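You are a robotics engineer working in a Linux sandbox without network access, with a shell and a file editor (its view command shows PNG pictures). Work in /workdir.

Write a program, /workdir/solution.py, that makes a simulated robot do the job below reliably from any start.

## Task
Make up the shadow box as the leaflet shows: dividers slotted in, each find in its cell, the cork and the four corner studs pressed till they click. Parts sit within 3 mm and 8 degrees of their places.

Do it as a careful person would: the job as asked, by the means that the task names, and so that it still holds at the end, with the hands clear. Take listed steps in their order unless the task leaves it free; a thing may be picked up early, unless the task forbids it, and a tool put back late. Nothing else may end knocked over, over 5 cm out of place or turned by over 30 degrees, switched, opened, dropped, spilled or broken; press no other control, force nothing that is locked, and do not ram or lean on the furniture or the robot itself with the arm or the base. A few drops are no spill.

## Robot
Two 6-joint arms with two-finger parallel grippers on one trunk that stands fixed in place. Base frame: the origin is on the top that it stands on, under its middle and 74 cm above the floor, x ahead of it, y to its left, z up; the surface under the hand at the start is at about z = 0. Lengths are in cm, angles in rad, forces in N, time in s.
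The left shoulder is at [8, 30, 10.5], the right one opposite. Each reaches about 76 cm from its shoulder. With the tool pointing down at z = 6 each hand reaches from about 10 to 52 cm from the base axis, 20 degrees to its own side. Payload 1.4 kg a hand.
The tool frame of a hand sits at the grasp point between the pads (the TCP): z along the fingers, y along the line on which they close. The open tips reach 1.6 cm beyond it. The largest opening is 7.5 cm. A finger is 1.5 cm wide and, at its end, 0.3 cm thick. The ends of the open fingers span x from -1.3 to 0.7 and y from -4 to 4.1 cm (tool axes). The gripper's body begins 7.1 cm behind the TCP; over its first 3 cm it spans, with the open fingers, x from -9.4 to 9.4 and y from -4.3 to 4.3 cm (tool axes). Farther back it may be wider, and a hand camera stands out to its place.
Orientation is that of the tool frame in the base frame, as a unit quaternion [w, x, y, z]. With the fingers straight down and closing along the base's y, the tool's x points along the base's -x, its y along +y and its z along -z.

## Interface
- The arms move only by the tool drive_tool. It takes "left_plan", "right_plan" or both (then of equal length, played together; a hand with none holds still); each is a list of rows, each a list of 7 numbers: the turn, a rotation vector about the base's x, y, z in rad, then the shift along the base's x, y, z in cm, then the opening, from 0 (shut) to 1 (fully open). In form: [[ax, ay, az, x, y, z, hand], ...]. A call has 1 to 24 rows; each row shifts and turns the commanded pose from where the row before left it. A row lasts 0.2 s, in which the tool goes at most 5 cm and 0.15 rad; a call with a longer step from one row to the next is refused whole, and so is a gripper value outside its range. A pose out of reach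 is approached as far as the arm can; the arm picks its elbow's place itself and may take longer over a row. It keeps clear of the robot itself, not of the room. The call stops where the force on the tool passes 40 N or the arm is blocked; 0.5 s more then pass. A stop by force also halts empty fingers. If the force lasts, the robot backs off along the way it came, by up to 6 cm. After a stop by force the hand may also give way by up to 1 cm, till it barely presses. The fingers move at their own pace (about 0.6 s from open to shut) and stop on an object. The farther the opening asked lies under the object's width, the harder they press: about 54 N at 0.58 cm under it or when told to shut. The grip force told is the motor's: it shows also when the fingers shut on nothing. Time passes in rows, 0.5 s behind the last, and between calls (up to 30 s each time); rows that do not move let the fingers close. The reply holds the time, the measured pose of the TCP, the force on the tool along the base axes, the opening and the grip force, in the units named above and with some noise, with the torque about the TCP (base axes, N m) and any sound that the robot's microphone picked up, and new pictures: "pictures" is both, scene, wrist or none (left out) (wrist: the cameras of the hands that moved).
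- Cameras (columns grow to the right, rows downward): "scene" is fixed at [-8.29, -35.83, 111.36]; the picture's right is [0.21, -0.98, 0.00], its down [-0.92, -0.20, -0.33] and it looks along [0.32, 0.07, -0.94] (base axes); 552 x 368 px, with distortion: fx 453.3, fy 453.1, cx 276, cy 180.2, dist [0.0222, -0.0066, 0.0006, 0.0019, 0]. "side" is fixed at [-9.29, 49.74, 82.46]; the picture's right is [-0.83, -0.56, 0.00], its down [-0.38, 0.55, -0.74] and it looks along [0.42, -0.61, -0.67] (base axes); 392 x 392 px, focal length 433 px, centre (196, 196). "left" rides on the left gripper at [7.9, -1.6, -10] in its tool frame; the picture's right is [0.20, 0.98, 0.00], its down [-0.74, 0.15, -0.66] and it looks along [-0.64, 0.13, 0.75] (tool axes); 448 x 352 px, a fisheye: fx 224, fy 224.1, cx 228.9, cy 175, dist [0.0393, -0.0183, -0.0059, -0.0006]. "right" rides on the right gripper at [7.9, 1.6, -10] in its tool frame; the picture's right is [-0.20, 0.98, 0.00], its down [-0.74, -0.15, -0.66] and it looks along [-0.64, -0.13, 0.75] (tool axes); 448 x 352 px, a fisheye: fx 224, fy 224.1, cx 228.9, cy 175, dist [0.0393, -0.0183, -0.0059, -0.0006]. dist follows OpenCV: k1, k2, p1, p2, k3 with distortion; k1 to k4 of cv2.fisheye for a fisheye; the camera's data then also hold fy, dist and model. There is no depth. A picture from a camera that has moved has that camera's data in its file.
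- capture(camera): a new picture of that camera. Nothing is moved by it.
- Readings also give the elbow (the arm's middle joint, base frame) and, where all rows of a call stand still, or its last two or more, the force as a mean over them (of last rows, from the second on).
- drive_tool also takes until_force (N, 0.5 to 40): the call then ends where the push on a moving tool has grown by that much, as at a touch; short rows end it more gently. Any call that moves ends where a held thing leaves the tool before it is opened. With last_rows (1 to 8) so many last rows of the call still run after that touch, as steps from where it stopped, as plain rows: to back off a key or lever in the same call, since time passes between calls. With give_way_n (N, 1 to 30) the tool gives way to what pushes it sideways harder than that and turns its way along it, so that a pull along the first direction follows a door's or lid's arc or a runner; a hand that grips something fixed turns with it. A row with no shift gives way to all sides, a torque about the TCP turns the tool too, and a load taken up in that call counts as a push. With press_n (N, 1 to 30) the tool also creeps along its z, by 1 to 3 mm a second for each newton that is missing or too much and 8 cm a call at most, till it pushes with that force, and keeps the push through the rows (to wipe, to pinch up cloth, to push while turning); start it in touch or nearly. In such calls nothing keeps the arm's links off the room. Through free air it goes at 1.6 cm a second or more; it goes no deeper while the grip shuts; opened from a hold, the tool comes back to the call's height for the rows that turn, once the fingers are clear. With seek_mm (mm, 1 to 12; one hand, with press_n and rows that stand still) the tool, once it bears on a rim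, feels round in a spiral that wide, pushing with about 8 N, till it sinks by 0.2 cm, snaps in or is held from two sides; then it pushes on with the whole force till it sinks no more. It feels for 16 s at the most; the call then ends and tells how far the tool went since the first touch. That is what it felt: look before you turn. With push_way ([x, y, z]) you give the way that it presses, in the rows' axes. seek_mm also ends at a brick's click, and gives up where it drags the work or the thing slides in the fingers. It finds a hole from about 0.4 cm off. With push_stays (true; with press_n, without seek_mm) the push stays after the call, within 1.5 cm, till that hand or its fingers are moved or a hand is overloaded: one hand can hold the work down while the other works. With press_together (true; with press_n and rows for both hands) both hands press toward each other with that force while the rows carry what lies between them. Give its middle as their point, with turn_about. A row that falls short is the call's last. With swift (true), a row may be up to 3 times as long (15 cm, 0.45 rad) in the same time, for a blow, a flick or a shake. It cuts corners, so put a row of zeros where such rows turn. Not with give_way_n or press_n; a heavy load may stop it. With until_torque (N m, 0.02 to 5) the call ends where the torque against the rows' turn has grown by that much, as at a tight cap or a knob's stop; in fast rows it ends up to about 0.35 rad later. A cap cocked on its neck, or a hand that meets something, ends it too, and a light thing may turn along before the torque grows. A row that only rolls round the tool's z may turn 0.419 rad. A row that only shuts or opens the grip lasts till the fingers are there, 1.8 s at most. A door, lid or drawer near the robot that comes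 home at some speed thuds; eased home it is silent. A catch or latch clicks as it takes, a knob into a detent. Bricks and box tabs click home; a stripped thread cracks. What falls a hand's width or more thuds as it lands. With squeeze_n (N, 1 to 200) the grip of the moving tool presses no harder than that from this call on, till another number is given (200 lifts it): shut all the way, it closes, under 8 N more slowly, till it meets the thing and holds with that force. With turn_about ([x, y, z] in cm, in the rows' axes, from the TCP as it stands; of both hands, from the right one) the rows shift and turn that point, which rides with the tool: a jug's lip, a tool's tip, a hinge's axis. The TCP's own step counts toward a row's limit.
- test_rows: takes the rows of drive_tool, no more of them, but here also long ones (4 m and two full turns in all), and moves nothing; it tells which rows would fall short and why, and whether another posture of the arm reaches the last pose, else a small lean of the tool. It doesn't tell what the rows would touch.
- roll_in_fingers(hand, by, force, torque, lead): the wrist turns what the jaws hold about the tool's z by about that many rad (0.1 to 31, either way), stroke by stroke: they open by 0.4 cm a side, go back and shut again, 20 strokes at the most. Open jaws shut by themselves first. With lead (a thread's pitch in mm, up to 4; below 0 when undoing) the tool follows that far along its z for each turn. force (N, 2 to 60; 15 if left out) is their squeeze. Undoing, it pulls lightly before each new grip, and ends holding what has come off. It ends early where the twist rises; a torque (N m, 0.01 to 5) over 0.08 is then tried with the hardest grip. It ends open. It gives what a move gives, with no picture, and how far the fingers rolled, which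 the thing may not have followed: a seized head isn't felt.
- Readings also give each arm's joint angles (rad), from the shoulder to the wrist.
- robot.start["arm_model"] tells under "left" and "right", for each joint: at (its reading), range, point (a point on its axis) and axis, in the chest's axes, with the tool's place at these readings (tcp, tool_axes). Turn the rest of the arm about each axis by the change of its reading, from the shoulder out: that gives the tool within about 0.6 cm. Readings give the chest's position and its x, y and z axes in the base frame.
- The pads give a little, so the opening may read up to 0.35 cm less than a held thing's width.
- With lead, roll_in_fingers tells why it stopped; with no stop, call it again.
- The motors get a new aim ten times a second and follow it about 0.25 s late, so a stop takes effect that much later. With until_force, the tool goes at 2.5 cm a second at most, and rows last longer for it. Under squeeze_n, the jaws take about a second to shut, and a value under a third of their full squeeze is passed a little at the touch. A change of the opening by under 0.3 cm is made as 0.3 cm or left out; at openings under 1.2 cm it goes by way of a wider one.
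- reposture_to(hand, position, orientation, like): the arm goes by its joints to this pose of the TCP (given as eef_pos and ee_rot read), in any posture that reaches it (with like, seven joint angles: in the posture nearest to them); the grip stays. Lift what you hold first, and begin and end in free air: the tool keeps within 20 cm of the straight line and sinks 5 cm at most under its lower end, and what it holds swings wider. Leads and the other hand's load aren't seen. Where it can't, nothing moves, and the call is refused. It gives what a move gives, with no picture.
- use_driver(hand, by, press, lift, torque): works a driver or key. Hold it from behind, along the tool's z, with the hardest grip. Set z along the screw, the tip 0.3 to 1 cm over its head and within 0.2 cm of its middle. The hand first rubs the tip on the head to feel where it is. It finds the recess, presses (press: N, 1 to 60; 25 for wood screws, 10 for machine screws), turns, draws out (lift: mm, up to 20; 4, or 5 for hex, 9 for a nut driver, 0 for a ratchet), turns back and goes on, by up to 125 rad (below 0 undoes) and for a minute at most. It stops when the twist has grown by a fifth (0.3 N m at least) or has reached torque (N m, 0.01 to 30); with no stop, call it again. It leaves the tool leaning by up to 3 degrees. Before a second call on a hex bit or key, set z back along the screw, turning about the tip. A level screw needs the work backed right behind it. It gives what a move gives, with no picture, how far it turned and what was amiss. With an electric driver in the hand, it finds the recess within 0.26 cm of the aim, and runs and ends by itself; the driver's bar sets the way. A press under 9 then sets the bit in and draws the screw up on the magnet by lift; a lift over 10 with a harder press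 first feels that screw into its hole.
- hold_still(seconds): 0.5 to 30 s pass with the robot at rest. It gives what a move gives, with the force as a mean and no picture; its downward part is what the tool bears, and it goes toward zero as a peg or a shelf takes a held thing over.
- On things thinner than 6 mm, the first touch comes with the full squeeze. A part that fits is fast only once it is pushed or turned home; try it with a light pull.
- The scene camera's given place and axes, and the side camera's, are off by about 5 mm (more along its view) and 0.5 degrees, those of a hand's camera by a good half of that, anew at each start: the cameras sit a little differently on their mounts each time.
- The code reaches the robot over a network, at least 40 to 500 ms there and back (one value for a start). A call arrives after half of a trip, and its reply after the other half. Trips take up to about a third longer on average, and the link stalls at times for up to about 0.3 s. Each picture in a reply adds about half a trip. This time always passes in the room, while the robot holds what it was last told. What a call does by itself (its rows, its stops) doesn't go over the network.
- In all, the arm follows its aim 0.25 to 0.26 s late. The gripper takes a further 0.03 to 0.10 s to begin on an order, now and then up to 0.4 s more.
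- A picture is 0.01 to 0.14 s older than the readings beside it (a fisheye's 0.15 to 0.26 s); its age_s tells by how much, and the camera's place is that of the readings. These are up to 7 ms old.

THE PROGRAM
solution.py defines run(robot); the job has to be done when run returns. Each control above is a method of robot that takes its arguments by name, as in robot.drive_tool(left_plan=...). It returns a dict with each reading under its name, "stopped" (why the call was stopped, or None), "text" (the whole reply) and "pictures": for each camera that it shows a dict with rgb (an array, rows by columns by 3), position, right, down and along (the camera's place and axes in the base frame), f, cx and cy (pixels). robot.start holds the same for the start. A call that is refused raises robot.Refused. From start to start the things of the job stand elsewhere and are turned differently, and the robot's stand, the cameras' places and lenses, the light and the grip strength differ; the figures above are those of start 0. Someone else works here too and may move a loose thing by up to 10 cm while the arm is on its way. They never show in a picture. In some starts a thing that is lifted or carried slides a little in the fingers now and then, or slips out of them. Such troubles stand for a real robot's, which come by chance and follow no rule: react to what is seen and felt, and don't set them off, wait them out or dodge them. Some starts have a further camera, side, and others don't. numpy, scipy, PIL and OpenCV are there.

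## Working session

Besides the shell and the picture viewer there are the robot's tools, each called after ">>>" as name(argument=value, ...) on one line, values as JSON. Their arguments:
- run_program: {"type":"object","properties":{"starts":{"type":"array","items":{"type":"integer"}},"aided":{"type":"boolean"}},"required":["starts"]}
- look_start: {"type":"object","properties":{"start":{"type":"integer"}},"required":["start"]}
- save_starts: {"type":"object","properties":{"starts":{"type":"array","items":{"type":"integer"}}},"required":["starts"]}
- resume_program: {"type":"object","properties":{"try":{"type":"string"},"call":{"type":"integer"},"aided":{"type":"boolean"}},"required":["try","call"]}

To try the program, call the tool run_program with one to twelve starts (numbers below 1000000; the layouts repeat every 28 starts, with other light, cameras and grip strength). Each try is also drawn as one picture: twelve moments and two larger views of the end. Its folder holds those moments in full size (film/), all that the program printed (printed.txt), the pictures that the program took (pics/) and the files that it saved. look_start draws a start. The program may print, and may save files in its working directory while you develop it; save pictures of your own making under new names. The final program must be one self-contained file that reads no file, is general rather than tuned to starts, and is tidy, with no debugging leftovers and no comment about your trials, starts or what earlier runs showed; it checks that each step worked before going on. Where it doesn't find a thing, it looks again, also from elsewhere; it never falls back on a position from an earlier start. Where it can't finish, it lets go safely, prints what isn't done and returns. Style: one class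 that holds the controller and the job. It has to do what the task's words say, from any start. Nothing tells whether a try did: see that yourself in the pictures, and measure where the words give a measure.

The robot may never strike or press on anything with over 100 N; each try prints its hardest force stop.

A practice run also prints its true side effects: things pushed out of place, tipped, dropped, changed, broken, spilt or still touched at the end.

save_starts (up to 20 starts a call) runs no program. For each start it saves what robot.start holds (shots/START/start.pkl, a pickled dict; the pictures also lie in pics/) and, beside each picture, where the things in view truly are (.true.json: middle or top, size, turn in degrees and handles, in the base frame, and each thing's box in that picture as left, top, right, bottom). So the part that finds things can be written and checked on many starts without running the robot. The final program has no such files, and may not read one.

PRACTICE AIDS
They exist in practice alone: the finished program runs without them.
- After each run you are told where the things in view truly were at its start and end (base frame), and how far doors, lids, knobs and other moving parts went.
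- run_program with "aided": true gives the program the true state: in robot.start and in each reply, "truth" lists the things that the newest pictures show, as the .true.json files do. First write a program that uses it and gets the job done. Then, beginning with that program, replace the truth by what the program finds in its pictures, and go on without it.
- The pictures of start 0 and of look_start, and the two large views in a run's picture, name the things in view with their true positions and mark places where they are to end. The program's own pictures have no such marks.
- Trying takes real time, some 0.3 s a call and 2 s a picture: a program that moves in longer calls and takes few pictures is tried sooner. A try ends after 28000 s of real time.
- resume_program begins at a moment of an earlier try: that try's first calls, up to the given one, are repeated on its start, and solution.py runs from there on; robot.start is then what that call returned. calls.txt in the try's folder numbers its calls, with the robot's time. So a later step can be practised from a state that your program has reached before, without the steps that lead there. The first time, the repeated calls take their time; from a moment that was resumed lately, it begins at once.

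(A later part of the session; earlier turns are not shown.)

>>> run_program(starts=[272,300,328,284,294,301,304,292,283,285,286,287])

```text
start 272: the program ran to its end; ended at 1081 s after 610 calls; force stops 0; side effects: none; picture: runs/045_start272/film.png
truly, at the start (base frame, cm): shadow box middle [22.7, -13.4, 2.1], turned -90.0 degrees; red spool middle [12.9, -36.4, 1.4], turned 11.0 degrees; teal spool middle [41.2, -52.2, 1.4], turned 143.0 degrees; tiny bottle middle [37.2, -7.4, 1.6], turned -112.0 degrees; large cog middle [4.6, -17.1, 0.4], turned -90.0 degrees; small cog middle [34.5, -28.3, 0.4], turned 12.0 degrees; large disc bead middle [33.1, -39.1, 0.4], turned -67.0 degrees; small disc bead middle [40.6, -32.3, 0.4], turned -123.0 degrees; domino middle [0.7, -46.7, 0.5], turned 76.0 degrees; resin mask middle [21.1, -33.0, 0.5], turned -41.0 degrees; thimble middle [44.7, -46.5, 1.1], turned -39.0 degrees; long divider middle [16.5, 13.3, 1.8], turned -90.0 degrees; short divider middle [21.0, 13.3, 1.8], turned -90.0 degrees; short divider middle [25.5, 13.3, 1.8], turned -90.0 degrees; short divider middle [30.0, 13.3, 1.8], turned -90.0 degrees; cork middle [36.4, -32.6, 0.7], turned -121.0 degrees
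truly, at the end (base frame, cm): shadow box middle [22.6, -13.5, 2.1], turned -90.0 degrees; red spool middle [25.8, -4.5, 2.0], turned 161.0 degrees; teal spool middle [19.4, -22.5, 2.0], turned 110.0 degrees; tiny bottle middle [25.8, -16.5, 2.2], turned -67.0 degrees; large cog middle [25.7, -22.5, 2.6], turned -166.0 degrees; small cog middle [25.7, -22.5, 3.4], turned 54.0 degrees; large disc bead middle [19.6, -4.4, 2.6], turned 42.0 degrees; small disc bead middle [19.5, -4.5, 3.4], turned -78.0 degrees; domino middle [19.5, -10.4, 2.7], turned -90.0 degrees; resin mask middle [25.7, -10.5, 2.9], turned -91.0 degrees; thimble middle [19.4, -16.4, 2.7], turned 78.0 degrees; long divider middle [22.6, -13.5, 1.9], turned -90.0 degrees; short divider middle [22.7, -7.5, 1.9], turned 0.0 degrees; short divider middle [22.5, -19.5, 1.9], turned 179.0 degrees; short divider middle [22.6, -13.5, 1.9], turned 180.0 degrees; cork middle [25.8, -16.5, 3.9], turned -77.0 degrees
missing 0 [] unseen [] loose []

start 300: the program ran to its end; ended at 1047 s after 519 calls; force stops 0; side effects: none; picture: runs/045_start300/film.png
truly, at the start (base frame, cm): shadow box middle [22.7, -13.4, 2.1], turned -90.0 degrees; red spool middle [12.9, -36.4, 1.4], turned 11.0 degrees; teal spool middle [41.2, -52.2, 1.4], turned 143.0 degrees; tiny bottle middle [37.2, -7.4, 1.6], turned -112.0 degrees; large cog middle [4.6, -17.1, 0.4], turned -90.0 degrees; small cog middle [34.5, -28.3, 0.4], turned 12.0 degrees; large disc bead middle [33.1, -39.1, 0.4], turned -67.0 degrees; small disc bead middle [40.6, -32.3, 0.4], turned -123.0 degrees; domino middle [0.7, -46.7, 0.5], turned 76.0 degrees; resin mask middle [21.1, -33.0, 0.5], turned -41.0 degrees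; thimble middle [44.7, -46.5, 1.1], turned -39.0 degrees; long divider middle [16.5, 13.3, 1.8], turned -90.0 degrees; short divider middle [21.0, 13.3, 1.8], turned -90.0 degrees; short divider middle [25.5, 13.3, 1.8], turned -90.0 degrees; short divider middle [30.0, 13.3, 1.8], turned -90.0 degrees; cork middle [36.4, -32.6, 0.7], turned -121.0 degrees
truly, at the end (base frame, cm): shadow box middle [22.7, -13.4, 2.1], turned -90.0 degrees; red spool middle [25.9, -4.5, 2.0], turned 73.0 degrees; teal spool middle [19.5, -22.4, 2.0], turned 110.0 degrees; tiny bottle middle [25.9, -16.4, 2.2], turned -65.0 degrees; large cog middle [25.9, -22.4, 2.6], turned -166.0 degrees; small cog middle [25.8, -22.4, 3.4], turned 55.0 degrees; large disc bead middle [19.6, -4.4, 2.6], turned 38.0 degrees; small disc bead middle [19.6, -4.4, 3.4], turned -3.0 degrees; domino middle [19.6, -10.4, 2.7], turned -90.0 degrees; resin mask middle [25.8, -10.4, 2.9], turned -90.0 degrees; thimble middle [19.5, -16.5, 2.7], turned -70.0 degrees; long divider middle [22.7, -13.4, 1.9], turned -90.0 degrees; short divider middle [22.8, -7.4, 1.9], turned 0.0 degrees; short divider middle [22.6, -19.4, 1.9], turned 180.0 degrees; short divider middle [22.7, -13.4, 1.9], turned 180.0 degrees; cork middle [25.9, -16.4, 3.9], turned -106.0 degrees
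missing 0 [] unseen [] loose []

start 328: the program ran to its end; ended at 854 s after 500 calls; force stops 0; side effects: none; picture: runs/045_start328/film.png
truly, at the start (base frame, cm): shadow box middle [22.7, -13.4, 2.1], turned -90.0 degrees; red spool middle [12.9, -36.4, 1.4], turned 11.0 degrees; teal spool middle [41.2, -52.2, 1.4], turned 143.0 degrees; tiny bottle middle [37.2, -7.4, 1.6], turned -112.0 degrees; large cog middle [4.6, -17.1, 0.4], turned -90.0 degrees; small cog middle [34.5, -28.3, 0.4], turned 12.0 degrees; large disc bead middle [33.1, -39.1, 0.4], turned -67.0 degrees; small disc bead middle [40.6, -32.3, 0.4], turned -123.0 degrees; domino middle [0.7, -46.7, 0.5], turned 76.0 degrees; resin mask middle [21.1, -33.0, 0.5], turned -41.0 degrees; thimble middle [44.7, -46.5, 1.1], turned -39.0 degrees; long divider middle [16.5, 13.3, 1.8], turned -90.0 degrees; short divider middle [21.0, 13.3, 1.8], turned -90.0 degrees; short divider middle [25.5, 13.3, 1.8], turned -90.0 degrees; short divider middle [30.0, 13.3, 1.8], turned -90.0 degrees; cork middle [36.4, -32.6, 0.7], turned -121.0 degrees
truly, at the end (base frame, cm): shadow box middle [22.7, -13.4, 2.1], turned -90.0 degrees; red spool middle [25.9, -4.5, 2.0], turned 105.0 degrees; teal spool middle [19.5, -22.4, 2.0], turned 128.0 degrees; tiny bottle middle [25.9, -16.5, 2.2], turned -67.0 degrees; large cog middle [25.9, -22.5, 2.6], turned -166.0 degrees; small cog middle [25.8, -22.5, 3.4], turned 55.0 degrees; large disc bead middle [19.6, -4.5, 2.6], turned 48.0 degrees; small disc bead middle [19.6, -4.4, 3.4], turned 13.0 degrees; domino middle [19.6, -10.4, 2.7], turned -90.0 degrees; resin mask middle [25.9, -10.4, 2.9], turned -90.0 degrees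; thimble middle [19.5, -16.5, 2.7], turned -71.0 degrees; long divider middle [22.7, -13.4, 1.9], turned -90.0 degrees; short divider middle [22.8, -7.4, 1.9], turned 0.0 degrees; short divider middle [22.7, -19.4, 1.9], turned 179.0 degrees; short divider middle [22.7, -13.5, 1.9], turned 180.0 degrees; cork middle [25.9, -16.5, 3.9], turned -77.0 degrees
missing 0 [] unseen [] loose []

start 284: the program ran to its end; ended at 911 s after 443 calls; force stops 0; side effects: none; picture: runs/045_start284/film.png
truly, at the start (base frame, cm): shadow box middle [21.3, -3.1, 2.1], turned 168.0 degrees; red spool middle [29.1, -34.9, 1.4], turned 165.0 degrees; teal spool middle [34.4, -38.1, 1.4], turned 19.0 degrees; tiny bottle middle [39.1, -40.8, 1.6], turned 62.0 degrees; large cog middle [33.8, -22.4, 0.4], turned 108.0 degrees; small cog middle [0.0, -36.8, 0.4], turned 82.0 degrees; large disc bead middle [26.1, -28.0, 0.4], turned 65.0 degrees; small disc bead middle [31.1, -44.5, 0.4], turned 128.0 degrees; domino middle [1.5, -14.5, 0.5], turned 55.0 degrees; resin mask middle [11.8, -21.2, 0.5], turned 14.0 degrees; thimble middle [23.8, -43.2, 1.1], turned 135.0 degrees; long divider middle [16.5, 23.3, 1.8], turned -90.0 degrees; short divider middle [21.0, 23.3, 1.8], turned -90.0 degrees; short divider middle [25.5, 23.3, 1.8], turned -90.0 degrees; short divider middle [30.0, 23.3, 1.8], turned -90.0 degrees; cork middle [22.7, -48.5, 0.7], turned 8.0 degrees
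truly, at the end (base frame, cm): shadow box middle [21.3, -3.1, 2.1], turned 168.0 degrees; red spool middle [29.1, -34.9, 1.4], turned 165.0 degrees; teal spool middle [34.4, -38.1, 1.4], turned 19.0 degrees; tiny bottle middle [39.1, -40.8, 1.6], turned 62.0 degrees; large cog middle [33.8, -22.4, 0.4], turned 108.0 degrees; small cog middle [0.0, -36.8, 0.4], turned 82.0 degrees; large disc bead middle [26.1, -28.0, 0.4], turned 65.0 degrees; small disc bead middle [31.1, -44.5, 0.4], turned 128.0 degrees; domino middle [1.5, -14.5, 0.5], turned 55.0 degrees; resin mask middle [11.8, -21.2, 0.5], turned 14.0 degrees; thimble middle [23.8, -43.2, 1.1], turned 135.0 degrees; long divider middle [21.3, -3.1, 1.9], turned 168.0 degrees; short divider middle [15.4, -1.9, 1.9], turned -102.0 degrees; short divider middle [41.0, 17.0, 0.5], turned 47.0 degrees; short divider middle [21.3, -3.1, 1.9], turned -102.0 degrees; cork middle [22.7, -48.5, 0.7], turned 8.0 degrees
aborted
missing 16 ['short divider'] unseen [] loose []

start 294: the program ran to its end; ended at 1786 s after 807 calls; force stops 0; side effects: sb stud0 on the floor; picture: runs/045_start294/film.png
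truly, at the start (base frame, cm): shadow box middle [29.6, -9.7, 2.1], turned -95.0 degrees; red spool middle [40.3, -47.5, 1.4], turned -173.0 degrees; teal spool middle [11.0, -41.1, 1.4], turned -116.0 degrees; tiny bottle middle [35.6, -42.0, 1.6], turned -34.0 degrees; large cog middle [29.1, -44.1, 0.4], turned -140.0 degrees; small cog middle [16.9, -19.8, 0.4], turned -88.0 degrees; large disc bead middle [40.9, -41.2, 0.4], turned -88.0 degrees; small disc bead middle [40.1, -28.2, 0.4], turned 114.0 degrees; domino middle [9.1, -5.2, 0.5], turned -49.0 degrees; resin mask middle [7.8, -16.3, 0.5], turned 67.0 degrees; thimble middle [29.9, -50.3, 1.1], turned -51.0 degrees; long divider middle [23.3, 18.3, 1.8], turned -88.0 degrees; short divider middle [26.0, 18.3, 1.8], turned -90.0 degrees; short divider middle [30.5, 18.3, 1.8], turned -90.0 degrees; short divider middle [35.0, 18.3, 1.8], turned -90.0 degrees; cork middle [15.4, -41.2, 0.7], turned -152.0 degrees
truly, at the end (base frame, cm): shadow box middle [29.6, -9.6, 2.1], turned -94.0 degrees; red spool middle [33.4, -1.0, 2.0], turned -149.0 degrees; teal spool middle [25.8, -18.4, 2.0], turned -109.0 degrees; tiny bottle middle [32.5, -12.9, 2.2], turned 79.0 degrees; large cog middle [32.0, -18.9, 2.6], turned -40.0 degrees; small cog middle [32.1, -18.8, 3.4], turned -164.0 degrees; large disc bead middle [27.1, -0.5, 2.6], turned 9.0 degrees; small disc bead middle [27.2, -0.5, 3.4], turned 107.0 degrees; domino middle [26.7, -6.5, 2.7], turned 86.0 degrees; resin mask middle [32.9, -6.9, 2.9], turned -95.0 degrees; thimble middle [26.2, -12.5, 2.7], turned -5.0 degrees; long divider middle [29.6, -9.6, 1.9], turned -94.0 degrees; short divider middle [30.0, -3.7, 1.9], turned -4.0 degrees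; short divider middle [29.1, -15.6, 1.9], turned 176.0 degrees; short divider middle [29.6, -9.6, 1.9], turned -4.0 degrees; cork middle [32.5, -12.9, 3.9], turned -23.0 degrees
aborted
missing 1 ['corner stud'] unseen [] loose []

start 301: the program ran to its end; ended at 1059 s after 478 calls; force stops 0; side effects: none; picture: runs/045_start301/film.png
truly, at the start (base frame, cm): shadow box middle [27.8, 20.3, 2.1], turned -88.0 degrees; red spool middle [16.3, 24.7, 1.4], turned -31.0 degrees; teal spool middle [14.6, -12.8, 1.4], turned 109.0 degrees; tiny bottle middle [16.4, 0.5, 1.6], turned -56.0 degrees; large cog middle [53.3, -10.6, 0.4], turned -89.0 degrees; small cog middle [29.4, -11.6, 0.4], turned -156.0 degrees; large disc bead middle [8.0, -14.6, 0.4], turned -109.0 degrees; small disc bead middle [30.2, -5.8, 0.4], turned -107.0 degrees; domino middle [24.1, 2.4, 0.5], turned 133.0 degrees; resin mask middle [42.2, -10.3, 0.5], turned -90.0 degrees; thimble middle [38.9, 20.4, 1.1], turned 144.0 degrees; long divider middle [21.5, 48.3, 1.8], turned -90.0 degrees; short divider middle [26.0, 48.3, 1.8], turned -90.0 degrees; short divider middle [30.5, 48.3, 1.8], turned -90.0 degrees; short divider middle [35.0, 48.3, 1.8], turned -90.0 degrees; cork middle [40.2, 14.7, 0.7], turned 22.0 degrees
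truly, at the end (base frame, cm): shadow box middle [27.8, 20.3, 2.1], turned -88.0 degrees; red spool middle [30.6, 29.4, 2.0], turned -67.0 degrees; teal spool middle [25.0, 11.2, 2.0], turned 108.0 degrees; tiny bottle middle [31.1, 17.5, 2.2], turned -70.0 degrees; large cog middle [31.3, 11.4, 2.6], turned -60.0 degrees; small cog middle [31.3, 11.4, 3.4], turned -158.0 degrees; large disc bead middle [24.3, 29.2, 2.6], turned -136.0 degrees; small disc bead middle [24.3, 29.2, 3.4], turned 60.0 degrees; domino middle [24.5, 23.2, 2.7], turned -88.0 degrees; resin mask middle [30.9, 23.4, 2.9], turned -87.0 degrees; thimble middle [24.8, 17.2, 2.7], turned -175.0 degrees; long divider middle [27.8, 20.3, 1.9], turned 92.0 degrees; short divider middle [28.0, 14.3, 1.9], turned -178.0 degrees; short divider middle [27.8, 20.3, 1.9], turned -178.0 degrees; short divider middle [27.6, 26.3, 1.9], turned -178.0 degrees; cork middle [31.1, 17.5, 3.9], turned 23.0 degrees
missing 0 [] unseen [] loose []

start 304: the program ran to its end; ended at 994 s after 500 calls; force stops 0; side effects: none; picture: runs/045_start304/film.png
truly, at the start (base frame, cm): shadow box middle [31.0, 9.2, 2.1], turned -165.0 degrees; red spool middle [7.6, -5.7, 1.4], turned -179.0 degrees; teal spool middle [34.6, -35.3, 1.4], turned 61.0 degrees; tiny bottle middle [28.0, -27.1, 1.6], turned -170.0 degrees; large cog middle [5.0, -15.7, 0.4], turned 15.0 degrees; small cog middle [17.0, -35.3, 0.4], turned 18.0 degrees; large disc bead middle [36.9, -28.6, 0.4], turned -81.0 degrees; small disc bead middle [39.9, -34.3, 0.4], turned -43.0 degrees; domino middle [26.2, -18.2, 0.5], turned -154.0 degrees; resin mask middle [35.1, -12.1, 0.5], turned -79.0 degrees;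 thimble middle [31.2, 26.4, 1.1], turned -143.0 degrees; long divider middle [23.0, 38.5, 1.8], turned -94.0 degrees; short divider middle [26.0, 38.3, 1.8], turned -90.0 degrees; short divider middle [30.5, 38.3, 1.8], turned -90.0 degrees; short divider middle [35.0, 38.3, 1.8], turned -90.0 degrees; cork middle [25.6, -5.6, 0.7], turned 168.0 degrees
truly, at the end (base frame, cm): shadow box middle [31.0, 9.2, 2.1], turned -165.0 degrees; red spool middle [40.5, 8.5, 2.0], turned -123.0 degrees; teal spool middle [21.4, 9.9, 2.0], turned 178.0 degrees; tiny bottle middle [28.9, 5.4, 2.2], turned -172.0 degrees; large cog middle [23.1, 3.9, 2.6], turned 17.0 degrees; small cog middle [23.1, 3.9, 3.4], turned -91.0 degrees; large disc bead middle [38.9, 14.5, 2.6], turned -22.0 degrees; small disc bead middle [38.9, 14.5, 3.4], turned 30.0 degrees; domino middle [33.1, 13.0, 2.7], turned -165.0 degrees; resin mask middle [34.7, 6.9, 2.9], turned -165.0 degrees; thimble middle [27.3, 11.6, 2.7], turned 156.0 degrees; long divider middle [31.0, 9.2, 1.9], turned -165.0 degrees; short divider middle [25.1, 7.7, 1.9], turned 105.0 degrees; short divider middle [31.0, 9.2, 1.9], turned 105.0 degrees; short divider middle [36.8, 10.7, 1.9], turned 105.0 degrees; cork middle [28.9, 5.4, 3.9], turned 180.0 degrees
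missing 0 [] unseen [] loose []

start 292: the program ran to its end; ended at 914 s after 505 calls; force stops 0; side effects: none; picture: runs/045_start292/film.png
truly, at the start (base frame, cm): shadow box middle [26.5, -14.8, 2.1], turned -2.0 degrees; red spool middle [20.5, -37.6, 1.4], turned 53.0 degrees; teal spool middle [35.3, -29.4, 1.4], turned -77.0 degrees; tiny bottle middle [32.1, -42.4, 1.6], turned -88.0 degrees; large cog middle [20.4, -48.8, 0.4], turned -17.0 degrees; small cog middle [30.1, -28.2, 0.4], turned -63.0 degrees; large disc bead middle [10.1, -48.0, 0.4], turned 93.0 degrees; small disc bead middle [45.0, -59.0, 0.4], turned 35.0 degrees; domino middle [27.3, -35.3, 0.5], turned -112.0 degrees; resin mask middle [46.7, -45.8, 0.5], turned 132.0 degrees; thimble middle [14.2, -39.8, 1.1], turned -107.0 degrees; long divider middle [21.5, 8.3, 1.8], turned -90.0 degrees; short divider middle [26.0, 8.3, 1.8], turned -90.0 degrees; short divider middle [30.5, 8.3, 1.8], turned -90.0 degrees; short divider middle [35.0, 8.3, 1.8], turned -90.0 degrees; cork middle [39.4, -43.7, 0.7], turned 118.0 degrees
truly, at the end (base frame, cm): shadow box middle [26.5, -14.8, 2.1], turned -2.0 degrees; red spool middle [17.6, -11.3, 2.0], turned -148.0 degrees; teal spool middle [35.4, -18.3, 2.0], turned -82.0 degrees; tiny bottle middle [29.7, -11.8, 2.2], turned -63.0 degrees; large cog middle [35.6, -12.0, 2.6], turned 76.0 degrees; small cog middle [35.6, -12.0, 3.4], turned -109.0 degrees; large disc bead middle [17.4, -17.5, 2.6], turned -92.0 degrees; small disc bead middle [17.4, -17.6, 3.4], turned 165.0 degrees; domino middle [23.4, -17.8, 2.7], turned -2.0 degrees; resin mask middle [23.7, -11.6, 2.9], turned -3.0 degrees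; thimble middle [29.4, -18.1, 2.7], turned -20.0 degrees; long divider middle [26.5, -14.8, 1.9], turned 178.0 degrees; short divider middle [32.5, -15.0, 1.9], turned -92.0 degrees; short divider middle [20.5, -14.6, 1.9], turned -92.0 degrees; short divider middle [26.5, -14.8, 1.9], turned -92.0 degrees; cork middle [29.7, -11.8, 3.9], turned -128.0 degrees
missing 0 [] unseen [] loose []

start 283: the program ran to its end; ended at 882 s after 495 calls; force stops 0; side effects: none; picture: runs/045_start283/film.png
truly, at the start (base frame, cm): shadow box middle [27.6, 14.9, 2.1], turned -90.0 degrees; red spool middle [15.5, -5.3, 1.4], turned 179.0 degrees; teal spool middle [36.4, -21.3, 1.4], turned -14.0 degrees; tiny bottle middle [16.0, 9.9, 1.6], turned 37.0 degrees; large cog middle [27.7, -16.5, 0.4], turned -53.0 degrees; small cog middle [8.7, 4.5, 0.4], turned 60.0 degrees; large disc bead middle [31.5, -3.1, 0.4], turned -15.0 degrees; small disc bead middle [14.3, -13.4, 0.4], turned 54.0 degrees; domino middle [5.7, -7.2, 0.5], turned -176.0 degrees; resin mask middle [37.3, -9.8, 0.5], turned 54.0 degrees; thimble middle [50.2, -6.9, 1.1], turned 161.0 degrees; long divider middle [22.9, 43.4, 1.8], turned -86.0 degrees; short divider middle [26.0, 43.3, 1.8], turned -90.0 degrees; short divider middle [30.5, 43.3, 1.8], turned -90.0 degrees; short divider middle [35.0, 43.3, 1.8], turned -90.0 degrees; cork middle [19.3, -22.1, 0.7], turned 24.0 degrees
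truly, at the end (base frame, cm): shadow box middle [27.6, 14.9, 2.1], turned -90.0 degrees; red spool middle [30.7, 24.0, 2.0], turned -106.0 degrees; teal spool middle [24.4, 5.9, 2.0], turned 31.0 degrees; tiny bottle middle [30.8, 12.0, 2.2], turned 8.0 degrees; large cog middle [30.7, 5.9, 2.6], turned -38.0 degrees; small cog middle [30.8, 6.0, 3.4], turned 19.0 degrees; large disc bead middle [24.5, 23.9, 2.6], turned 33.0 degrees; small disc bead middle [24.4, 23.9, 3.4], turned 87.0 degrees; domino middle [24.4, 17.9, 2.7], turned -90.0 degrees; resin mask middle [30.8, 17.9, 2.9], turned -90.0 degrees; thimble middle [24.5, 12.0, 2.7], turned 170.0 degrees; long divider middle [27.6, 14.9, 1.9], turned 90.0 degrees; short divider middle [27.6, 9.0, 1.9], turned -180.0 degrees; short divider middle [27.6, 15.0, 1.9], turned 180.0 degrees; short divider middle [27.6, 21.0, 1.9], turned 180.0 degrees; cork middle [30.8, 12.0, 3.9], turned -50.0 degrees
missing 0 [] unseen [] loose []

start 285: the program ran to its end; ended at 1188 s after 675 calls; force stops 0; side effects: none; picture: runs/045_start285/film.png
truly, at the start (base frame, cm): shadow box middle [27.2, 6.8, 2.1], turned -178.0 degrees; red spool middle [28.2, -12.7, 1.4], turned 13.0 degrees; teal spool middle [13.3, -42.0, 1.4], turned 62.0 degrees; tiny bottle middle [53.0, -41.5, 1.6], turned -32.0 degrees; large cog middle [28.4, -33.9, 0.4], turned 122.0 degrees; small cog middle [29.7, -6.8, 0.4], turned -56.0 degrees; large disc bead middle [39.9, -18.0, 0.4], turned 34.0 degrees; small disc bead middle [19.4, -4.9, 0.4], turned -59.0 degrees; domino middle [38.7, -28.3, 0.5], turned -64.0 degrees; resin mask middle [5.9, -9.5, 0.5], turned 22.0 degrees; thimble middle [15.4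, -31.4, 1.1], turned 170.0 degrees; long divider middle [21.5, 28.3, 1.8], turned -90.0 degrees; short divider middle [26.0, 28.3, 1.8], turned -90.0 degrees; short divider middle [30.5, 28.3, 1.8], turned -90.0 degrees; short divider middle [35.0, 28.3, 1.8], turned -90.0 degrees; cork middle [34.1, -11.3, 0.7], turned 51.0 degrees
truly, at the end (base frame, cm): shadow box middle [27.1, 7.3, 2.1], turned -179.0 degrees; red spool middle [36.2, 4.3, 2.0], turned 25.0 degrees; teal spool middle [18.0, 10.2, 2.0], turned 166.0 degrees; tiny bottle middle [23.9, 4.7, 2.3], turned 124.0 degrees; large cog middle [28.4, -33.9, 0.4], turned 122.0 degrees; small cog middle [29.7, -6.8, 0.4], turned -56.0 degrees; large disc bead middle [39.9, -18.0, 0.4], turned 34.0 degrees; small disc bead middle [19.4, -4.9, 0.4], turned -59.0 degrees; domino middle [38.7, -28.3, 0.5], turned -64.0 degrees; resin mask middle [5.9, -9.5, 0.5], turned 22.0 degrees; thimble middle [15.4, -31.4, 1.1], turned 170.0 degrees; long divider middle [27.1, 7.3, 1.9], turned 1.0 degrees; short divider middle [27.1, 7.3, 1.9], turned -89.0 degrees; short divider middle [21.1, 7.2, 1.9], turned -89.0 degrees; short divider middle [33.1, 7.4, 1.9], turned -89.0 degrees; cork middle [25.9, 2.2, 1.4], turned -149.0 degrees
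aborted
missing 12 ['cork'] unseen [] loose []

start 286: the program ran to its end; ended at 942 s after 524 calls; force stops 0; side effects: none; picture: runs/045_start286/film.png
truly, at the start (base frame, cm): shadow box middle [26.7, 13.8, 2.1], turned -87.0 degrees; red spool middle [41.5, -5.6, 1.4], turned 55.0 degrees; teal spool middle [38.5, 5.6, 1.4], turned 151.0 degrees; tiny bottle middle [25.4, -19.7, 1.6], turned 15.0 degrees; large cog middle [33.6, -17.0, 0.4], turned 167.0 degrees; small cog middle [27.3, -25.1, 0.4], turned -169.0 degrees; large disc bead middle [6.9, 5.6, 0.4], turned 78.0 degrees; small disc bead middle [12.3, -20.3, 0.4], turned 12.0 degrees; domino middle [23.8, -9.9, 0.5], turned 157.0 degrees; resin mask middle [35.0, -8.9, 0.5], turned -34.0 degrees; thimble middle [15.8, 6.6, 1.1], turned -57.0 degrees; long divider middle [21.5, 43.3, 1.8], turned -90.0 degrees; short divider middle [26.0, 43.3, 1.8], turned -90.0 degrees; short divider middle [30.5, 43.3, 1.8], turned -90.0 degrees; short divider middle [35.0, 43.3, 1.8], turned -90.0 degrees; cork middle [41.7, 21.8, 0.7], turned 79.0 degrees
truly, at the end (base frame, cm): shadow box middle [26.6, 13.8, 2.1], turned -87.0 degrees; red spool middle [29.3, 23.0, 2.0], turned 88.0 degrees; teal spool middle [24.0, 4.7, 2.0], turned 123.0 degrees; tiny bottle middle [29.9, 11.0, 2.2], turned 47.0 degrees; large cog middle [30.3, 4.9, 2.6], turned -163.0 degrees; small cog middle [30.3, 4.9, 3.4], turned -122.0 degrees; large disc bead middle [23.0, 22.6, 2.6], turned 65.0 degrees; small disc bead middle [23.0, 22.6, 3.4], turned 77.0 degrees; domino middle [23.3, 16.6, 2.7], turned -87.0 degrees; resin mask middle [29.6, 17.0, 2.9], turned -86.0 degrees; thimble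 middle [23.6, 10.6, 2.7], turned -69.0 degrees; long divider middle [26.6, 13.8, 1.9], turned 93.0 degrees; short divider middle [27.0, 7.8, 1.9], turned -177.0 degrees; short divider middle [26.7, 13.8, 1.9], turned -177.0 degrees; short divider middle [26.3, 19.8, 1.9], turned -177.0 degrees; cork middle [29.9, 11.0, 3.9], turned 141.0 degrees
missing 0 [] unseen [] loose []

start 287: the program ran to its end; ended at 945 s after 487 calls; force stops 0; side effects: none; picture: runs/045_start287/film.png
truly, at the start (base frame, cm): shadow box middle [28.0, -20.0, 2.1], turned -90.0 degrees; red spool middle [6.7, -45.7, 1.4], turned -161.0 degrees; teal spool middle [38.9, -43.8, 1.4], turned -140.0 degrees; tiny bottle middle [44.1, -20.3, 1.6], turned 162.0 degrees; large cog middle [17.5, -62.3, 0.4], turned 90.0 degrees; small cog middle [34.8, -37.5, 0.4], turned -108.0 degrees; large disc bead middle [35.0, -65.8, 0.4], turned -121.0 degrees; small disc bead middle [22.7, -44.8, 0.4], turned -12.0 degrees; domino middle [17.0, -21.3, 0.5], turned -159.0 degrees; resin mask middle [33.6, -55.2, 0.5], turned 0.0 degrees; thimble middle [20.1, -37.2, 1.1], turned 103.0 degrees; long divider middle [21.5, 8.3, 1.8], turned -90.0 degrees; short divider middle [26.0, 8.3, 1.8], turned -90.0 degrees; short divider middle [30.5, 8.3, 1.8], turned -90.0 degrees; short divider middle [35.0, 8.3, 1.8], turned -90.0 degrees; cork middle [42.1, -65.7, 0.7], turned 109.0 degrees
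truly, at the end (base frame, cm): shadow box middle [28.0, -20.0, 2.1], turned -90.0 degrees; red spool middle [31.2, -11.0, 2.0], turned -38.0 degrees; teal spool middle [24.9, -29.0, 2.0], turned -124.0 degrees; tiny bottle middle [31.2, -23.0, 2.2], turned 88.0 degrees; large cog middle [31.1, -29.0, 2.6], turned 116.0 degrees; small cog middle [31.1, -29.0, 3.4], turned -53.0 degrees; large disc bead middle [24.8, -11.0, 2.6], turned -30.0 degrees; small disc bead middle [24.9, -11.0, 3.4], turned 64.0 degrees; domino middle [24.8, -17.0, 2.7], turned 89.0 degrees; resin mask middle [31.1, -17.0, 2.9], turned -90.0 degrees; thimble middle [24.9, -23.0, 2.7], turned 166.0 degrees; long divider middle [28.0, -20.0, 1.9], turned -90.0 degrees; short divider middle [28.0, -26.0, 1.9], turned -180.0 degrees; short divider middle [28.0, -14.0, 1.9], turned 180.0 degrees; short divider middle [28.0, -20.0, 1.9], turned 180.0 degrees; cork middle [31.2, -23.0, 3.9], turned 156.0 degrees
missing 0 [] unseen [] loose []
```

```bash
cd /workdir; rm -rf src_045; cp -r src src_045; n=$(grep -n "PLAN short" runs/045_start284/log.txt | sed -n 3p | cut -d: -f1); tail -n +$n runs/045_start284/log.txt | grep -v "settle True" | cut -c1-150 | head -60
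```

```text
#252 t497 PLAN short divider left lean 0 hold 1.5 cost 1.2 w0.4/2.4 lead 0 gap 13.8 from [30 23] to [21 -3] 
#254 t501  measure short divider 0.64 [1.91 -0.03 -0.07 0.01]
#254 t501 pick False
#254 t501 PLAN short divider left lean 0 hold 1.5 cost 1.2 w0.4/2.4 lead 0 gap 14.0 from [31 25] to [21 -3] 
#256 t503  measure short divider 0.67 [-1.62 -0.07 -0.10 0.00]
#256 t503 pick False
#256 t503 PLAN short divider left lean 0 hold 1.5 cost 1.2 w0.4/2.4 lead 0 gap 13.8 from [31 23] to [21 -3] 
#258 t504  measure short divider 0.74 [-0.13 0.03 -0.15 -0.00]
#263 t512  close True 0.28 52.7 [-0.08 0.00 0.09]
#264 t514  glide rise  err [-0.07 0.13 -0.56] F [0 -0 -1] 
#264 t514  held merit 0.84 [0.01 -0.02 -0.00] [2 -2 2]  
#264 t514 pick True
#266 t517  box share 0.86 n 568 [0.06 0.05 -0.05] [2 -4 -1]
#266 t517  held merit 0.80 [-0.01 0.02 0.01] [-4 4 -0]  
#268 t519  box share 0.86 n 579 [-0.02 -0.00 -0.07] [4 -4 2]
#268 t519  held merit 0.74 [0.00 -0.00 0.00] [-0 2 1]  miss [0.08 0.16 2.65] -4
#272 t527  glide lower_to  err [0.03 -0.00 0.31] F [1 -1 1] miss [-0.01 -0.04 2.03] 1
#273 t528  glide lower_to  err [0.02 0.06 0.04] F [-1 0 -1] miss [0.06 -0.01 2.11] 1
#274 t533  WIGGLE insert miss [-0.07 -0.06 2.37] -4
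#275 t534  glide lower_to  err [0.02 -0.01 0.33] F [-0 0 0] miss [-0.02 -0.01 2.06] -2
#275 t534  BLOCKED excess -0.42 miss [-0.02 -0.01 2.06] -2
#276 t534  box share 0.85 n 546 [0.05 0.00 -0.08] [2 -4 1]
#276 t534  held merit 0.78 [0.02 -0.01 -0.00] [0 -1 0]  miss [-0.01 -0.05 2.07] -2
#281 t544  glide lower_to  err [0.00 -0.01 0.18] F [0 -1 0] miss [-0.01 -0.02 1.91] -4
#282 t545  glide work_in 3 err [0.01 -0.00 -0.17] F [-0 -0 0] miss [-0.01 -0.00 0.94] 0
#283 t546  glide work_in 3 err [-0.05 -0.01 -0.22] F [-0 -1 1] miss [-0.02 0.05 -0.08] 0
#283 t546 insert True miss [-0.02 0.05 -0.08] 0
#284 t547  glide ease  err [0.07 0.04 0.01] F [1 -3 0] 
#286 t550  glide rise  err [0.05 0.07 -0.29] F [0 -0 -1] 
#286 t550  box share 0.86 n 545 [0.01 -0.00 -0.02] [4 -4 -1]
#286 t550 SEATED short divider rating 1.00 share 1.00 n 44 [-0.00 0.19 -0.00] [68 -4 1]
#286 t550 PLAN short divider left lean 10 hold 1.6 cost 1.3 w0.4/2.4 lead 0 gap 17.6 from [39 16] to [27 -5] 
#288 t556  measure short divider 0.11 [0.43 0.03 -0.02 0.02]
#288 t556  measure corner stud 0.78 [0.30 0.16 -0.36 0.00]
#288 t556 LOOK_AGAIN
#293 t568   look_again -> None 
#293 t568 pick False
#293 t568 PLAN short divider left lean 10 hold 1.6 cost 1.8 w0.4/2.4 lead 0 gap 17.8 from [41 17] to [27 -5] 
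#296 t575  measure short divider 0.60 [1.99 0.44 -0.02 0.00]
#296 t575  measure corner stud 0.81 [-0.04 0.21 -0.07 -0.00]
#296 t575 pick False
#296 t575 PLAN short divider left lean 10 hold 1.6 cost 2.0 w0.4/2.4 lead 0 gap 17.9 from [42 19] to [27 -5] 
#298 t577  measure short divider 0.59 [0.27 0.04 -0.03 -0.00]
#298 t577  measure corner stud 0.75 [-0.00 0.03 -0.20 0.00]
#303 t583  glide rise  err [-0.08 0.01 -0.64] F [0 -0 -1] 
#303 t583 pick False
#303 t583 PLAN short divider left lean 10 hold 1.6 cost 2.3 w0.4/2.4 lead 0 gap 18.0 from [42 19] to [27 -5] 
#306 t590  measure short divider 0.07 [-2.04 0.17 -0.02 0.03]
#306 t590  measure corner stud 0.92 [-0.03 -0.27 -0.28 0.00]
#306 t590 LOOK_AGAIN
#311 t601   look_again -> None 
#311 t601 pick False
#311 t601 PLAN short divider left lean 10 hold 1.6 cost 1.7 w0.4/1.2 lead 0 gap 14.9 from [28 4] to [27 -5] 
#314 t611  measure short divider 0.16 [-0.00 1.67 0.00 -0.05]
#314 t611 LOOK_AGAIN
#318 t619   look_again -> None 
#318 t619 pick False
#318 t619 PLAN None
#318 t619 SHOVE
#318 t619   shove -> False 
```

```bash
cd /workdir; grep -n "PLAN corner" runs/045_start294/log.txt | cut -c1-130 | head -12; grep -n "LOSE\|MISPL\|insert False\|fasten" runs/045_start294/log.txt | cut -c1-120 | head -20; echo; grep -n "PLAN bottle\|PLAN cork\|LOSE\|MISPL\|insert \|fasten" runs/045_start285/log.txt | cut -c1-120 | sed -n 5,30p
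```

```text
584:#618 t1329 PLAN corner stud right lean 10  cost 1.6 w1.2/3.2 lead 0 gap 14.5 from [32 7] to [23 3] 
611:#640 t1372 PLAN corner stud left lean 10  cost 1.7 w1.2/3.2 lead 0 gap 14.7 from [45 22] to [36 1] 
640:#666 t1426 PLAN corner stud right lean 20  cost 4.2 w1.2/2.5 lead 0 gap 0.9 from [5 17] to [21 -22] 
641:#680 t1435 PLAN corner stud right lean 10  cost 5.5 w1.2/2.5 lead 0 gap 1.0 from [5 17] to [21 -22] 
668:#703 t1492 PLAN corner stud left lean 30  cost 6.0 w1.2/3.2 lead 0 gap 17.7 from [56 24] to [-11 -8] relay
687:#722 t1536 PLAN corner stud right lean 20  cost 3.1 w1.2/3.2 lead 3 gap 2.5 from [-11 -8] to [34 -23] 
688:#725 t1545 PLAN corner stud right lean 20  cost 3.2 w1.2/3.2 lead 3 gap 1.5 from [-11 -8] to [34 -23] 
689:#725 t1545 PLAN corner stud right lean 10  cost 4.1 w1.2/3.2 lead 3 gap 1.7 from [-11 -8] to [34 -23] 
690:#725 t1545 PLAN corner stud right lean 10  cost 4.7 w1.2/2.5 lead 3 gap 1.2 from [-11 -8] to [34 -23] 
691:#726 t1553 PLAN corner stud right lean 20  cost 5.3 w1.2/3.2 lead 3 gap 2.8 from [-11 -8] to [34 -23] 
692:#726 t1553 PLAN corner stud right lean 10  cost 5.7 w1.2/3.2 lead 3 gap 1.9 from [-11 -8] to [34 -23] 
693:#726 t1553 PLAN corner stud right lean 10  cost 6.4 w1.2/2.5 lead 0 gap 0.9 from [-11 -8] to [34 -23] 
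338:#406 t897   fasten -> True True
605:#637 t1368   fasten -> True True
634:#663 t1422   fasten -> True True
662:#700 t1488   fasten -> True True

89:#137 t294 insert True miss [0.14 0.12 -0.06] -1
94:#140 t299 PLAN bottle right lean 20  cost 1.7 w2.0/4.0 lead 0 gap 17.5 from [52 -43] to [25 3] 
100:#150 t316 PLAN bottle right lean 20  cost 1.8 w2.0/4.0 lead 0 gap 18.8 from [52 -44] to [25 3] 
117:#164 t343 insert True miss [0.02 -0.01 0.39] 4
140:#184 t382 insert True miss [0.07 -0.12 -0.12] 1
164:#204 t417 insert True miss [0.10 -0.02 -0.12] 4
169:#207 t421 PLAN cork right lean 0  cost 0.9 w1.6/3.6 lead 0 gap 11.7 from [34 -13] to [25 3] 
192:#227 t452 insert False miss [0.18 -0.55 -0.13] -3
204:#237 t467 PLAN cork right lean 0  cost 0.9 w1.6/3.6 lead 0 gap 11.4 from [25 -6] to [25 3] 
233:#261 t509  WIGGLE insert miss [-0.12 -0.09 0.11] -1
245:#272 t530  WIGGLE insert miss [0.33 -0.08 0.24] -3
266:#291 t560 insert False miss [-0.22 -1.26 -0.83] 9
278:#301 t576 PLAN cork right lean 0  cost 1.0 w1.6/3.6 lead 0 gap 11.4 from [25 -6] to [25 3] 
316:#333 t625 insert False miss [0.65 0.65 -0.69] 1
328:#343 t641 PLAN cork right lean 0  cost 1.0 w1.6/3.6 lead 0 gap 11.4 from [25 -6] to [25 3] 
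355:#366 t678 insert False miss [0.30 1.42 -1.24] 4
367:#376 t695 PLAN cork right lean 0  cost 1.1 w1.6/3.6 lead 0 gap 11.4 from [25 -6] to [25 3] 
391:#396 t727 insert False miss [0.23 -1.43 -0.96] -1
403:#406 t745 PLAN cork right lean 0  cost 1.2 w1.6/3.6 lead 0 gap 11.4 from [25 -6] to [25 3] 
430:#428 t781 insert False miss [-0.30 1.45 -1.21] 8
442:#438 t798 PLAN cork right lean 0  cost 1.3 w1.6/3.6 lead 0 gap 11.4 from [25 -6] to [25 3] 
469:#460 t836 insert False miss [-0.21 -1.24 -0.89] -7
481:#470 t854 PLAN cork left lean 0  cost 1.3 w1.6/3.6 lead 0 gap 14.1 from [25 -6] to [25 3] 
508:#494 t896 insert False miss [-1.23 -0.16 -1.18] 0
520:#504 t912 PLAN cork left lean 0  cost 1.0 w1.6/3.6 lead 0 gap 5.4 from [13 -4] to [25 3] 
543:#522 t938 insert False miss [-1.06 -0.48 -0.96] -8
```

```bash
cd /workdir; n=$(grep -n "PLAN short" runs/045_start284/log.txt | sed -n 1p | cut -d: -f1); m=$(grep -n "PLAN short" runs/045_start284/log.txt | sed -n 3p | cut -d: -f1); sed -n "$n,${m}p" runs/045_start284/log.txt | grep -v "settle True\|box share" | cut -c1-125 | tail -n 100 | awk 'NR<=12 || NR>52'; echo ....; sed -n 94,122p runs/045_start285/log.txt | cut -c1-125
```

```text
#127 t269  glide lower_to  err [-0.03 0.12 0.26] F [0 3 4] miss [0.09 0.07 2.05] 3
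#128 t274  WIGGLE insert miss [0.03 0.07 2.05] -3
#129 t275  glide lower_to  err [-0.06 0.04 0.55] F [-0 -1 8] miss [0.00 0.08 1.99] 0
#129 t275  BLOCKED excess -0.49 miss [0.24 0.12 2.48] 0
#130 t275  held merit 0.61 [-0.11 -0.01 -0.02] [-2 -4 7]  miss [0.11 0.08 2.45] 12
#136 t286  glide lower_to  err [0.05 -0.03 0.80] F [0 -2 7] miss [0.05 -0.06 2.53] 1
#137 t288  glide lower_to  err [0.01 0.00 0.48] F [0 -2 4] miss [0.07 -0.01 2.56] -0
#138 t293  WIGGLE insert miss [0.09 0.01 2.48] -7
#139 t294  glide lower_to  err [-0.02 0.00 0.70] F [0 -1 6] miss [0.05 0.03 2.44] -7
#139 t294  BLOCKED excess -0.04 miss [0.05 0.03 2.44] -7
#140 t294  held merit 0.60 0.63 [0.09 0.00 0.02] [-1 -1 1]  miss [0.09 0.01 2.41] -6
#143 t300  glide lower_to  err [0.04 -0.10 0.80] F [-0 -2 5] miss [-0.17 -0.07 2.53] 1
#198 t404  held merit 0.65 [0.18 -0.00 0.04] [-1 -9 2]  miss [0.08 -0.01 2.38] 0
#202 t411  glide lower_to  err [-0.08 -0.05 0.62] F [-0 1 3] miss [0.01 -0.02 2.35] 1
#203 t412  glide lower_to  err [-0.07 -0.03 0.29] F [-1 2 2] miss [0.04 -0.03 2.37] 1
#204 t417  WIGGLE insert miss [0.05 0.08 2.38] -7
#205 t418  glide lower_to  err [-0.05 0.03 0.62] F [0 -1 5] miss [0.11 -0.01 2.35] -5
#205 t418  BLOCKED excess -0.13 miss [0.11 -0.01 2.35] -5
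#206 t418  held merit 0.63 [-0.01 0.00 -0.00] [-1 -2 -1]  miss [0.08 -0.03 2.36] -7
#210 t426  glide lower_to  err [0.04 -0.10 0.70] F [1 -1 4] miss [-0.19 0.02 2.43] -5
#211 t427  glide lower_to  err [0.05 -0.07 0.36] F [0 0 3] miss [-0.16 0.03 2.45] -5
#212 t432  WIGGLE insert miss [-0.08 0.03 2.42] -6
#213 t433  glide lower_to  err [0.09 -0.05 0.66] F [1 -1 5] miss [-0.12 0.01 2.39] -6
#213 t433  BLOCKED excess -0.09 miss [-0.12 0.01 2.39] -6
#214 t433  held merit 0.54 0.63 [-0.18 0.00 -0.03] [-0 4 -0]  miss [-0.30 0.01 2.39] -5
#214 t433 insert False miss [-0.30 0.01 2.39] -5
#215 t435  glide ease  err [0.00 0.06 0.06] F [0 -3 2] 
#216 t436  glide rise  err [0.04 0.13 -0.50] F [0 0 -1] 
#216 t436 SQUARE_UP
#220 t448  glide square_up 13 err [0.33 0.50 0.07] F [1 0 16] 
#221 t449  glide ease  err [0.00 0.07 0.19] F [0 -1 2] 
#223 t452  glide feel_table  err [-0.01 0.08 0.78] F [2 0 5] 
#223 t452  table 0.23
#224 t454  glide rise  err [-0.16 0.14 -0.62] F [0 -1 0] 
#224 t454  BLOCKED excess 0.23 
#224 t454   square_up -> None 
#224 t454   deliver -> False 
#224 t454 SET_DOWN
#226 t455  held merit 0.32 0.35 [0.00 0.00 0.00] [0 0 0]  
#228 t460  glide feel_table  err [-0.00 0.04 0.57] F [2 1 4] 
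#228 t460  table 0.02
#229 t461  glide ease  err [-0.01 0.08 0.01] F [-2 -1 1] 
#232 t465  glide rise  err [-0.09 0.03 -0.49] F [0 -0 -1] 
#232 t465   set_down -> True 
#232 t465 PLAN short divider left lean 0 hold 1.5 cost 1.0 w0.4/2.4 lead 0 gap 6.1 from [21 23] to [16 -2] 
#234 t470  measure short divider 0.89 [0.13 -0.09 -0.12 -0.01]
#239 t477  close True 0.31 52.8 [0.02 -0.00 0.09]
#240 t480  glide rise  err [-0.00 0.11 -0.42] F [-0 -0 -1] 
#240 t480  held merit 0.81 [-0.01 -0.02 0.00] [0 2 4]  
#240 t480 pick True
#242 t483  held merit 0.78 [0.00 -0.00 0.00] [-0 1 -1]  
#244 t485  held merit 0.80 [0.01 -0.00 0.00] [0 1 -0]  miss [-0.08 0.04 2.91] -5
#247 t491  glide lower_to  err [-0.03 0.09 0.05] F [-1 0 0] miss [0.08 0.05 1.78] -1
#248 t492  glide work_in 3 err [-0.07 0.01 -0.63] F [0 -0 0] miss [0.02 0.11 0.36] 2
#249 t494  glide work_in 3 err [-0.06 0.01 0.31] F [0 -2 8] miss [0.01 0.10 -0.12] 2
#249 t494 insert True miss [0.01 0.10 -0.12] 2
#250 t494  glide ease  err [0.02 0.04 0.07] F [0 -3 2] 
#252 t497  glide rise  err [-0.02 0.11 -0.48] F [-1 4 -1] 
#252 t497 SEATED short divider rating 1.00 share 1.00 n 63 [0.01 0.12 -0.00] [52 2 -0]
#252 t497 PLAN short divider left lean 0 hold 1.5 cost 1.2 w0.4/2.4 lead 0 gap 13.8 from [30 23] to [21 -3] 
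....
#140 t299 PLAN bottle right lean 20  cost 1.7 w2.0/4.0 lead 0 gap 17.5 from [52 -43] to [25 3] 
#145 t309  measure bottle 0.85 [0.18 -0.07 -0.27 0.00]
#145 t309  FORCED BY SIGHT
#147 t314  settle True n 2 err [-0.06 0.08 0.17] 
#150 t316  glide rise  err [0.00 -0.08 -0.57] F [-1 -1 -0] 
#150 t316 pick False
#150 t316 PLAN bottle right lean 20  cost 1.8 w2.0/4.0 lead 0 gap 18.8 from [52 -44] to [25 3] 
#152 t319  measure bottle 0.85 [-0.00 -0.18 -0.35 0.00]
#152 t319  FORCED BY SIGHT
#153 t321  settle True n 1 err [-0.01 -0.06 -0.08] 
#155 t324  settle True n 1 err [0.03 -0.04 -0.08] 
#156 t326  close True 1.9 21.6 [0.01 -0.01 0.31]
#157 t328  glide rise  err [-0.06 0.05 -0.26] F [-3 2 -2] 
#157 t328  held merit 0.64 [-0.00 -0.02 -0.00] [-3 -5 -0] SLID 
#157 t328 pick True
#159 t334  box share 0.88 n 391 [-0.06 -0.24 0.03] [-10 3 2]
#159 t334  held merit 0.65 [0.02 -0.02 -0.01] [5 3 -0] SLID 
#160 t336  settle True n 1 err [-0.03 -0.04 -0.10] miss [0.01 0.04 1.23] -4
#161 t336  box share 0.85 n 290 [-0.10 0.11 -0.04] [-7 -1 -4]
#161 t336  held merit 0.57 0.64 [-0.15 0.04 0.06] [-3 -3 0] SLID miss [-0.07 -0.14 1.26] 2
#162 t339  settle True n 1 err [0.02 0.00 0.06] miss [-0.01 -0.00 1.24] -1
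#163 t342  glide lower_to  err [-0.01 -0.02 0.82] F [-0 1 7] miss [0.02 0.02 0.45] 3
#164 t343  glide work_in 3 err [-0.01 -0.00 0.74] F [-1 -0 7] miss [0.02 -0.01 0.39] 4
#164 t343 insert True miss [0.02 -0.01 0.39] 4
#165 t344  glide ease  err [0.02 -0.02 0.06] F [-2 -3 0] 
#167 t347  glide rise  err [0.03 -0.11 -0.47] F [-1 -1 -2] 
#167 t347  box share 0.85 n 378 [-0.12 -0.03 0.11] [-8 1 -2]
#167 t347 SEATED bottle rating 0.56 share 0.56 n 51 [0.05 0.00 -0.01] [15 -1 0]
#167 t347 PLAN teal spool right lean 10  cost 1.4 w2.4/4.3 lead 0 gap 1.9 from [12 -43] to [19 9] 
```

```bash
cd /workdir; sed -n '668,687p' runs/045_start294/log.txt | cut -c1-200; sed -n '694,720p' runs/045_start294/log.txt | grep -v PLAN | cut -c1-160; grep -h "PLAN.*relay" runs/0[34]*/log.txt | sed -E 's/.*to \[(-?[0-9]+) (-?[0-9]+)\].*/\1 \2/' | sort -n | uniq -c | head -30 | tr '\n' ';'
```

```text
#703 t1492 PLAN corner stud left lean 30  cost 6.0 w1.2/3.2 lead 0 gap 17.7 from [56 24] to [-11 -8] relay
#707 t1505  measure corner stud 0.95 [0.22 -0.82 -0.25 -0.00]
#709 t1510  settle True n 2 err [0.05 0.02 0.20] 
#710 t1512  glide feel_table  err [0.02 0.08 0.37] F [-1 -0 6] 
#710 t1512  table -0.18
#711 t1514  settle True n 1 err [-0.08 -0.03 -0.04] 
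#712 t1515  close True 1.16 52.2 [0.09 -0.00 0.16]
#713 t1517  glide rise  err [0.01 0.15 -1.02] F [-1 -0 -1] 
#713 t1517  held merit 1.08 [-0.00 0.01 0.00] [-0 -1 0]  
#713 t1517 pick True
#713 t1517 SET_DOWN
#716 t1525  held merit 0.64 [0.03 0.00 -0.02] [0 -1 0]  
#717 t1528  settle True n 1 err [-0.02 0.00 0.01] 
#718 t1530  glide feel_table  err [-0.02 -0.01 0.61] F [0 -2 5] 
#718 t1530  table 0.06
#719 t1531  glide ease  err [0.09 -0.07 0.06] F [-1 -2 2] 
#720 t1532 drive True None ['heard: thud']
#722 t1536  glide rise  err [0.14 0.12 -0.84] F [-0 1 -0] 
#722 t1536   set_down -> True 
#722 t1536 PLAN corner stud right lean 20  cost 3.1 w1.2/3.2 lead 3 gap 2.5 from [-11 -8] to [34 -23] 
#728 t1553 SHOVE
#728 t1553   shove -> False 
#728 t1553 MISTRUST
#728 t1553   mistrust -> None 
#728 t1553 LOOK_EVERYWHERE
#751 t1628 STOCK missing []
#751 t1628   look_everywhere -> None 
#754 t1639  measure corner stud 0.07 [-1.02 -0.78 0.03 0.00]
#754 t1639 LOOK_AGAIN
#758 t1645   look_again -> None 
#758 t1645 pick False
#761 t1661  measure corner stud 0.03 [2.05 1.17 -0.00 0.00]
#761 t1661 LOOK_AGAIN
#765 t1669   look_again -> None 
#765 t1669 MISTRUST
#765 t1669   mistrust -> None 
#765 t1669 pick False
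#768 t1686  measure corner stud 0.01 [1.99 1.42 0.00 0.00]
#768 t1686 LOOK_AGAIN
#772 t1694   look_again -> None 
#772 t1694 MISTRUST
      9 -11 -6;      1 -11 -8;      1 1 -58;     32 5 -60;      1 9 0;      3 11 -2;      1 11 -58;      9 11 0;      1 13 -4;      3 15 -4;      2 15 -6;      1 15 -60;      4 15 6;      6 17 -4;      1 17 -62;      2 19 -2;      2 19 -4;      3 19 -6;      4 21 -2;      4 21 -54;      1 21 -58;      3 23 -56;      2 23 -60;      1 25 -58;      3 27 -4;      2 33 -40;      4 35 -46;      4 37 -30;      2 37 -44;      1 39 38;
```

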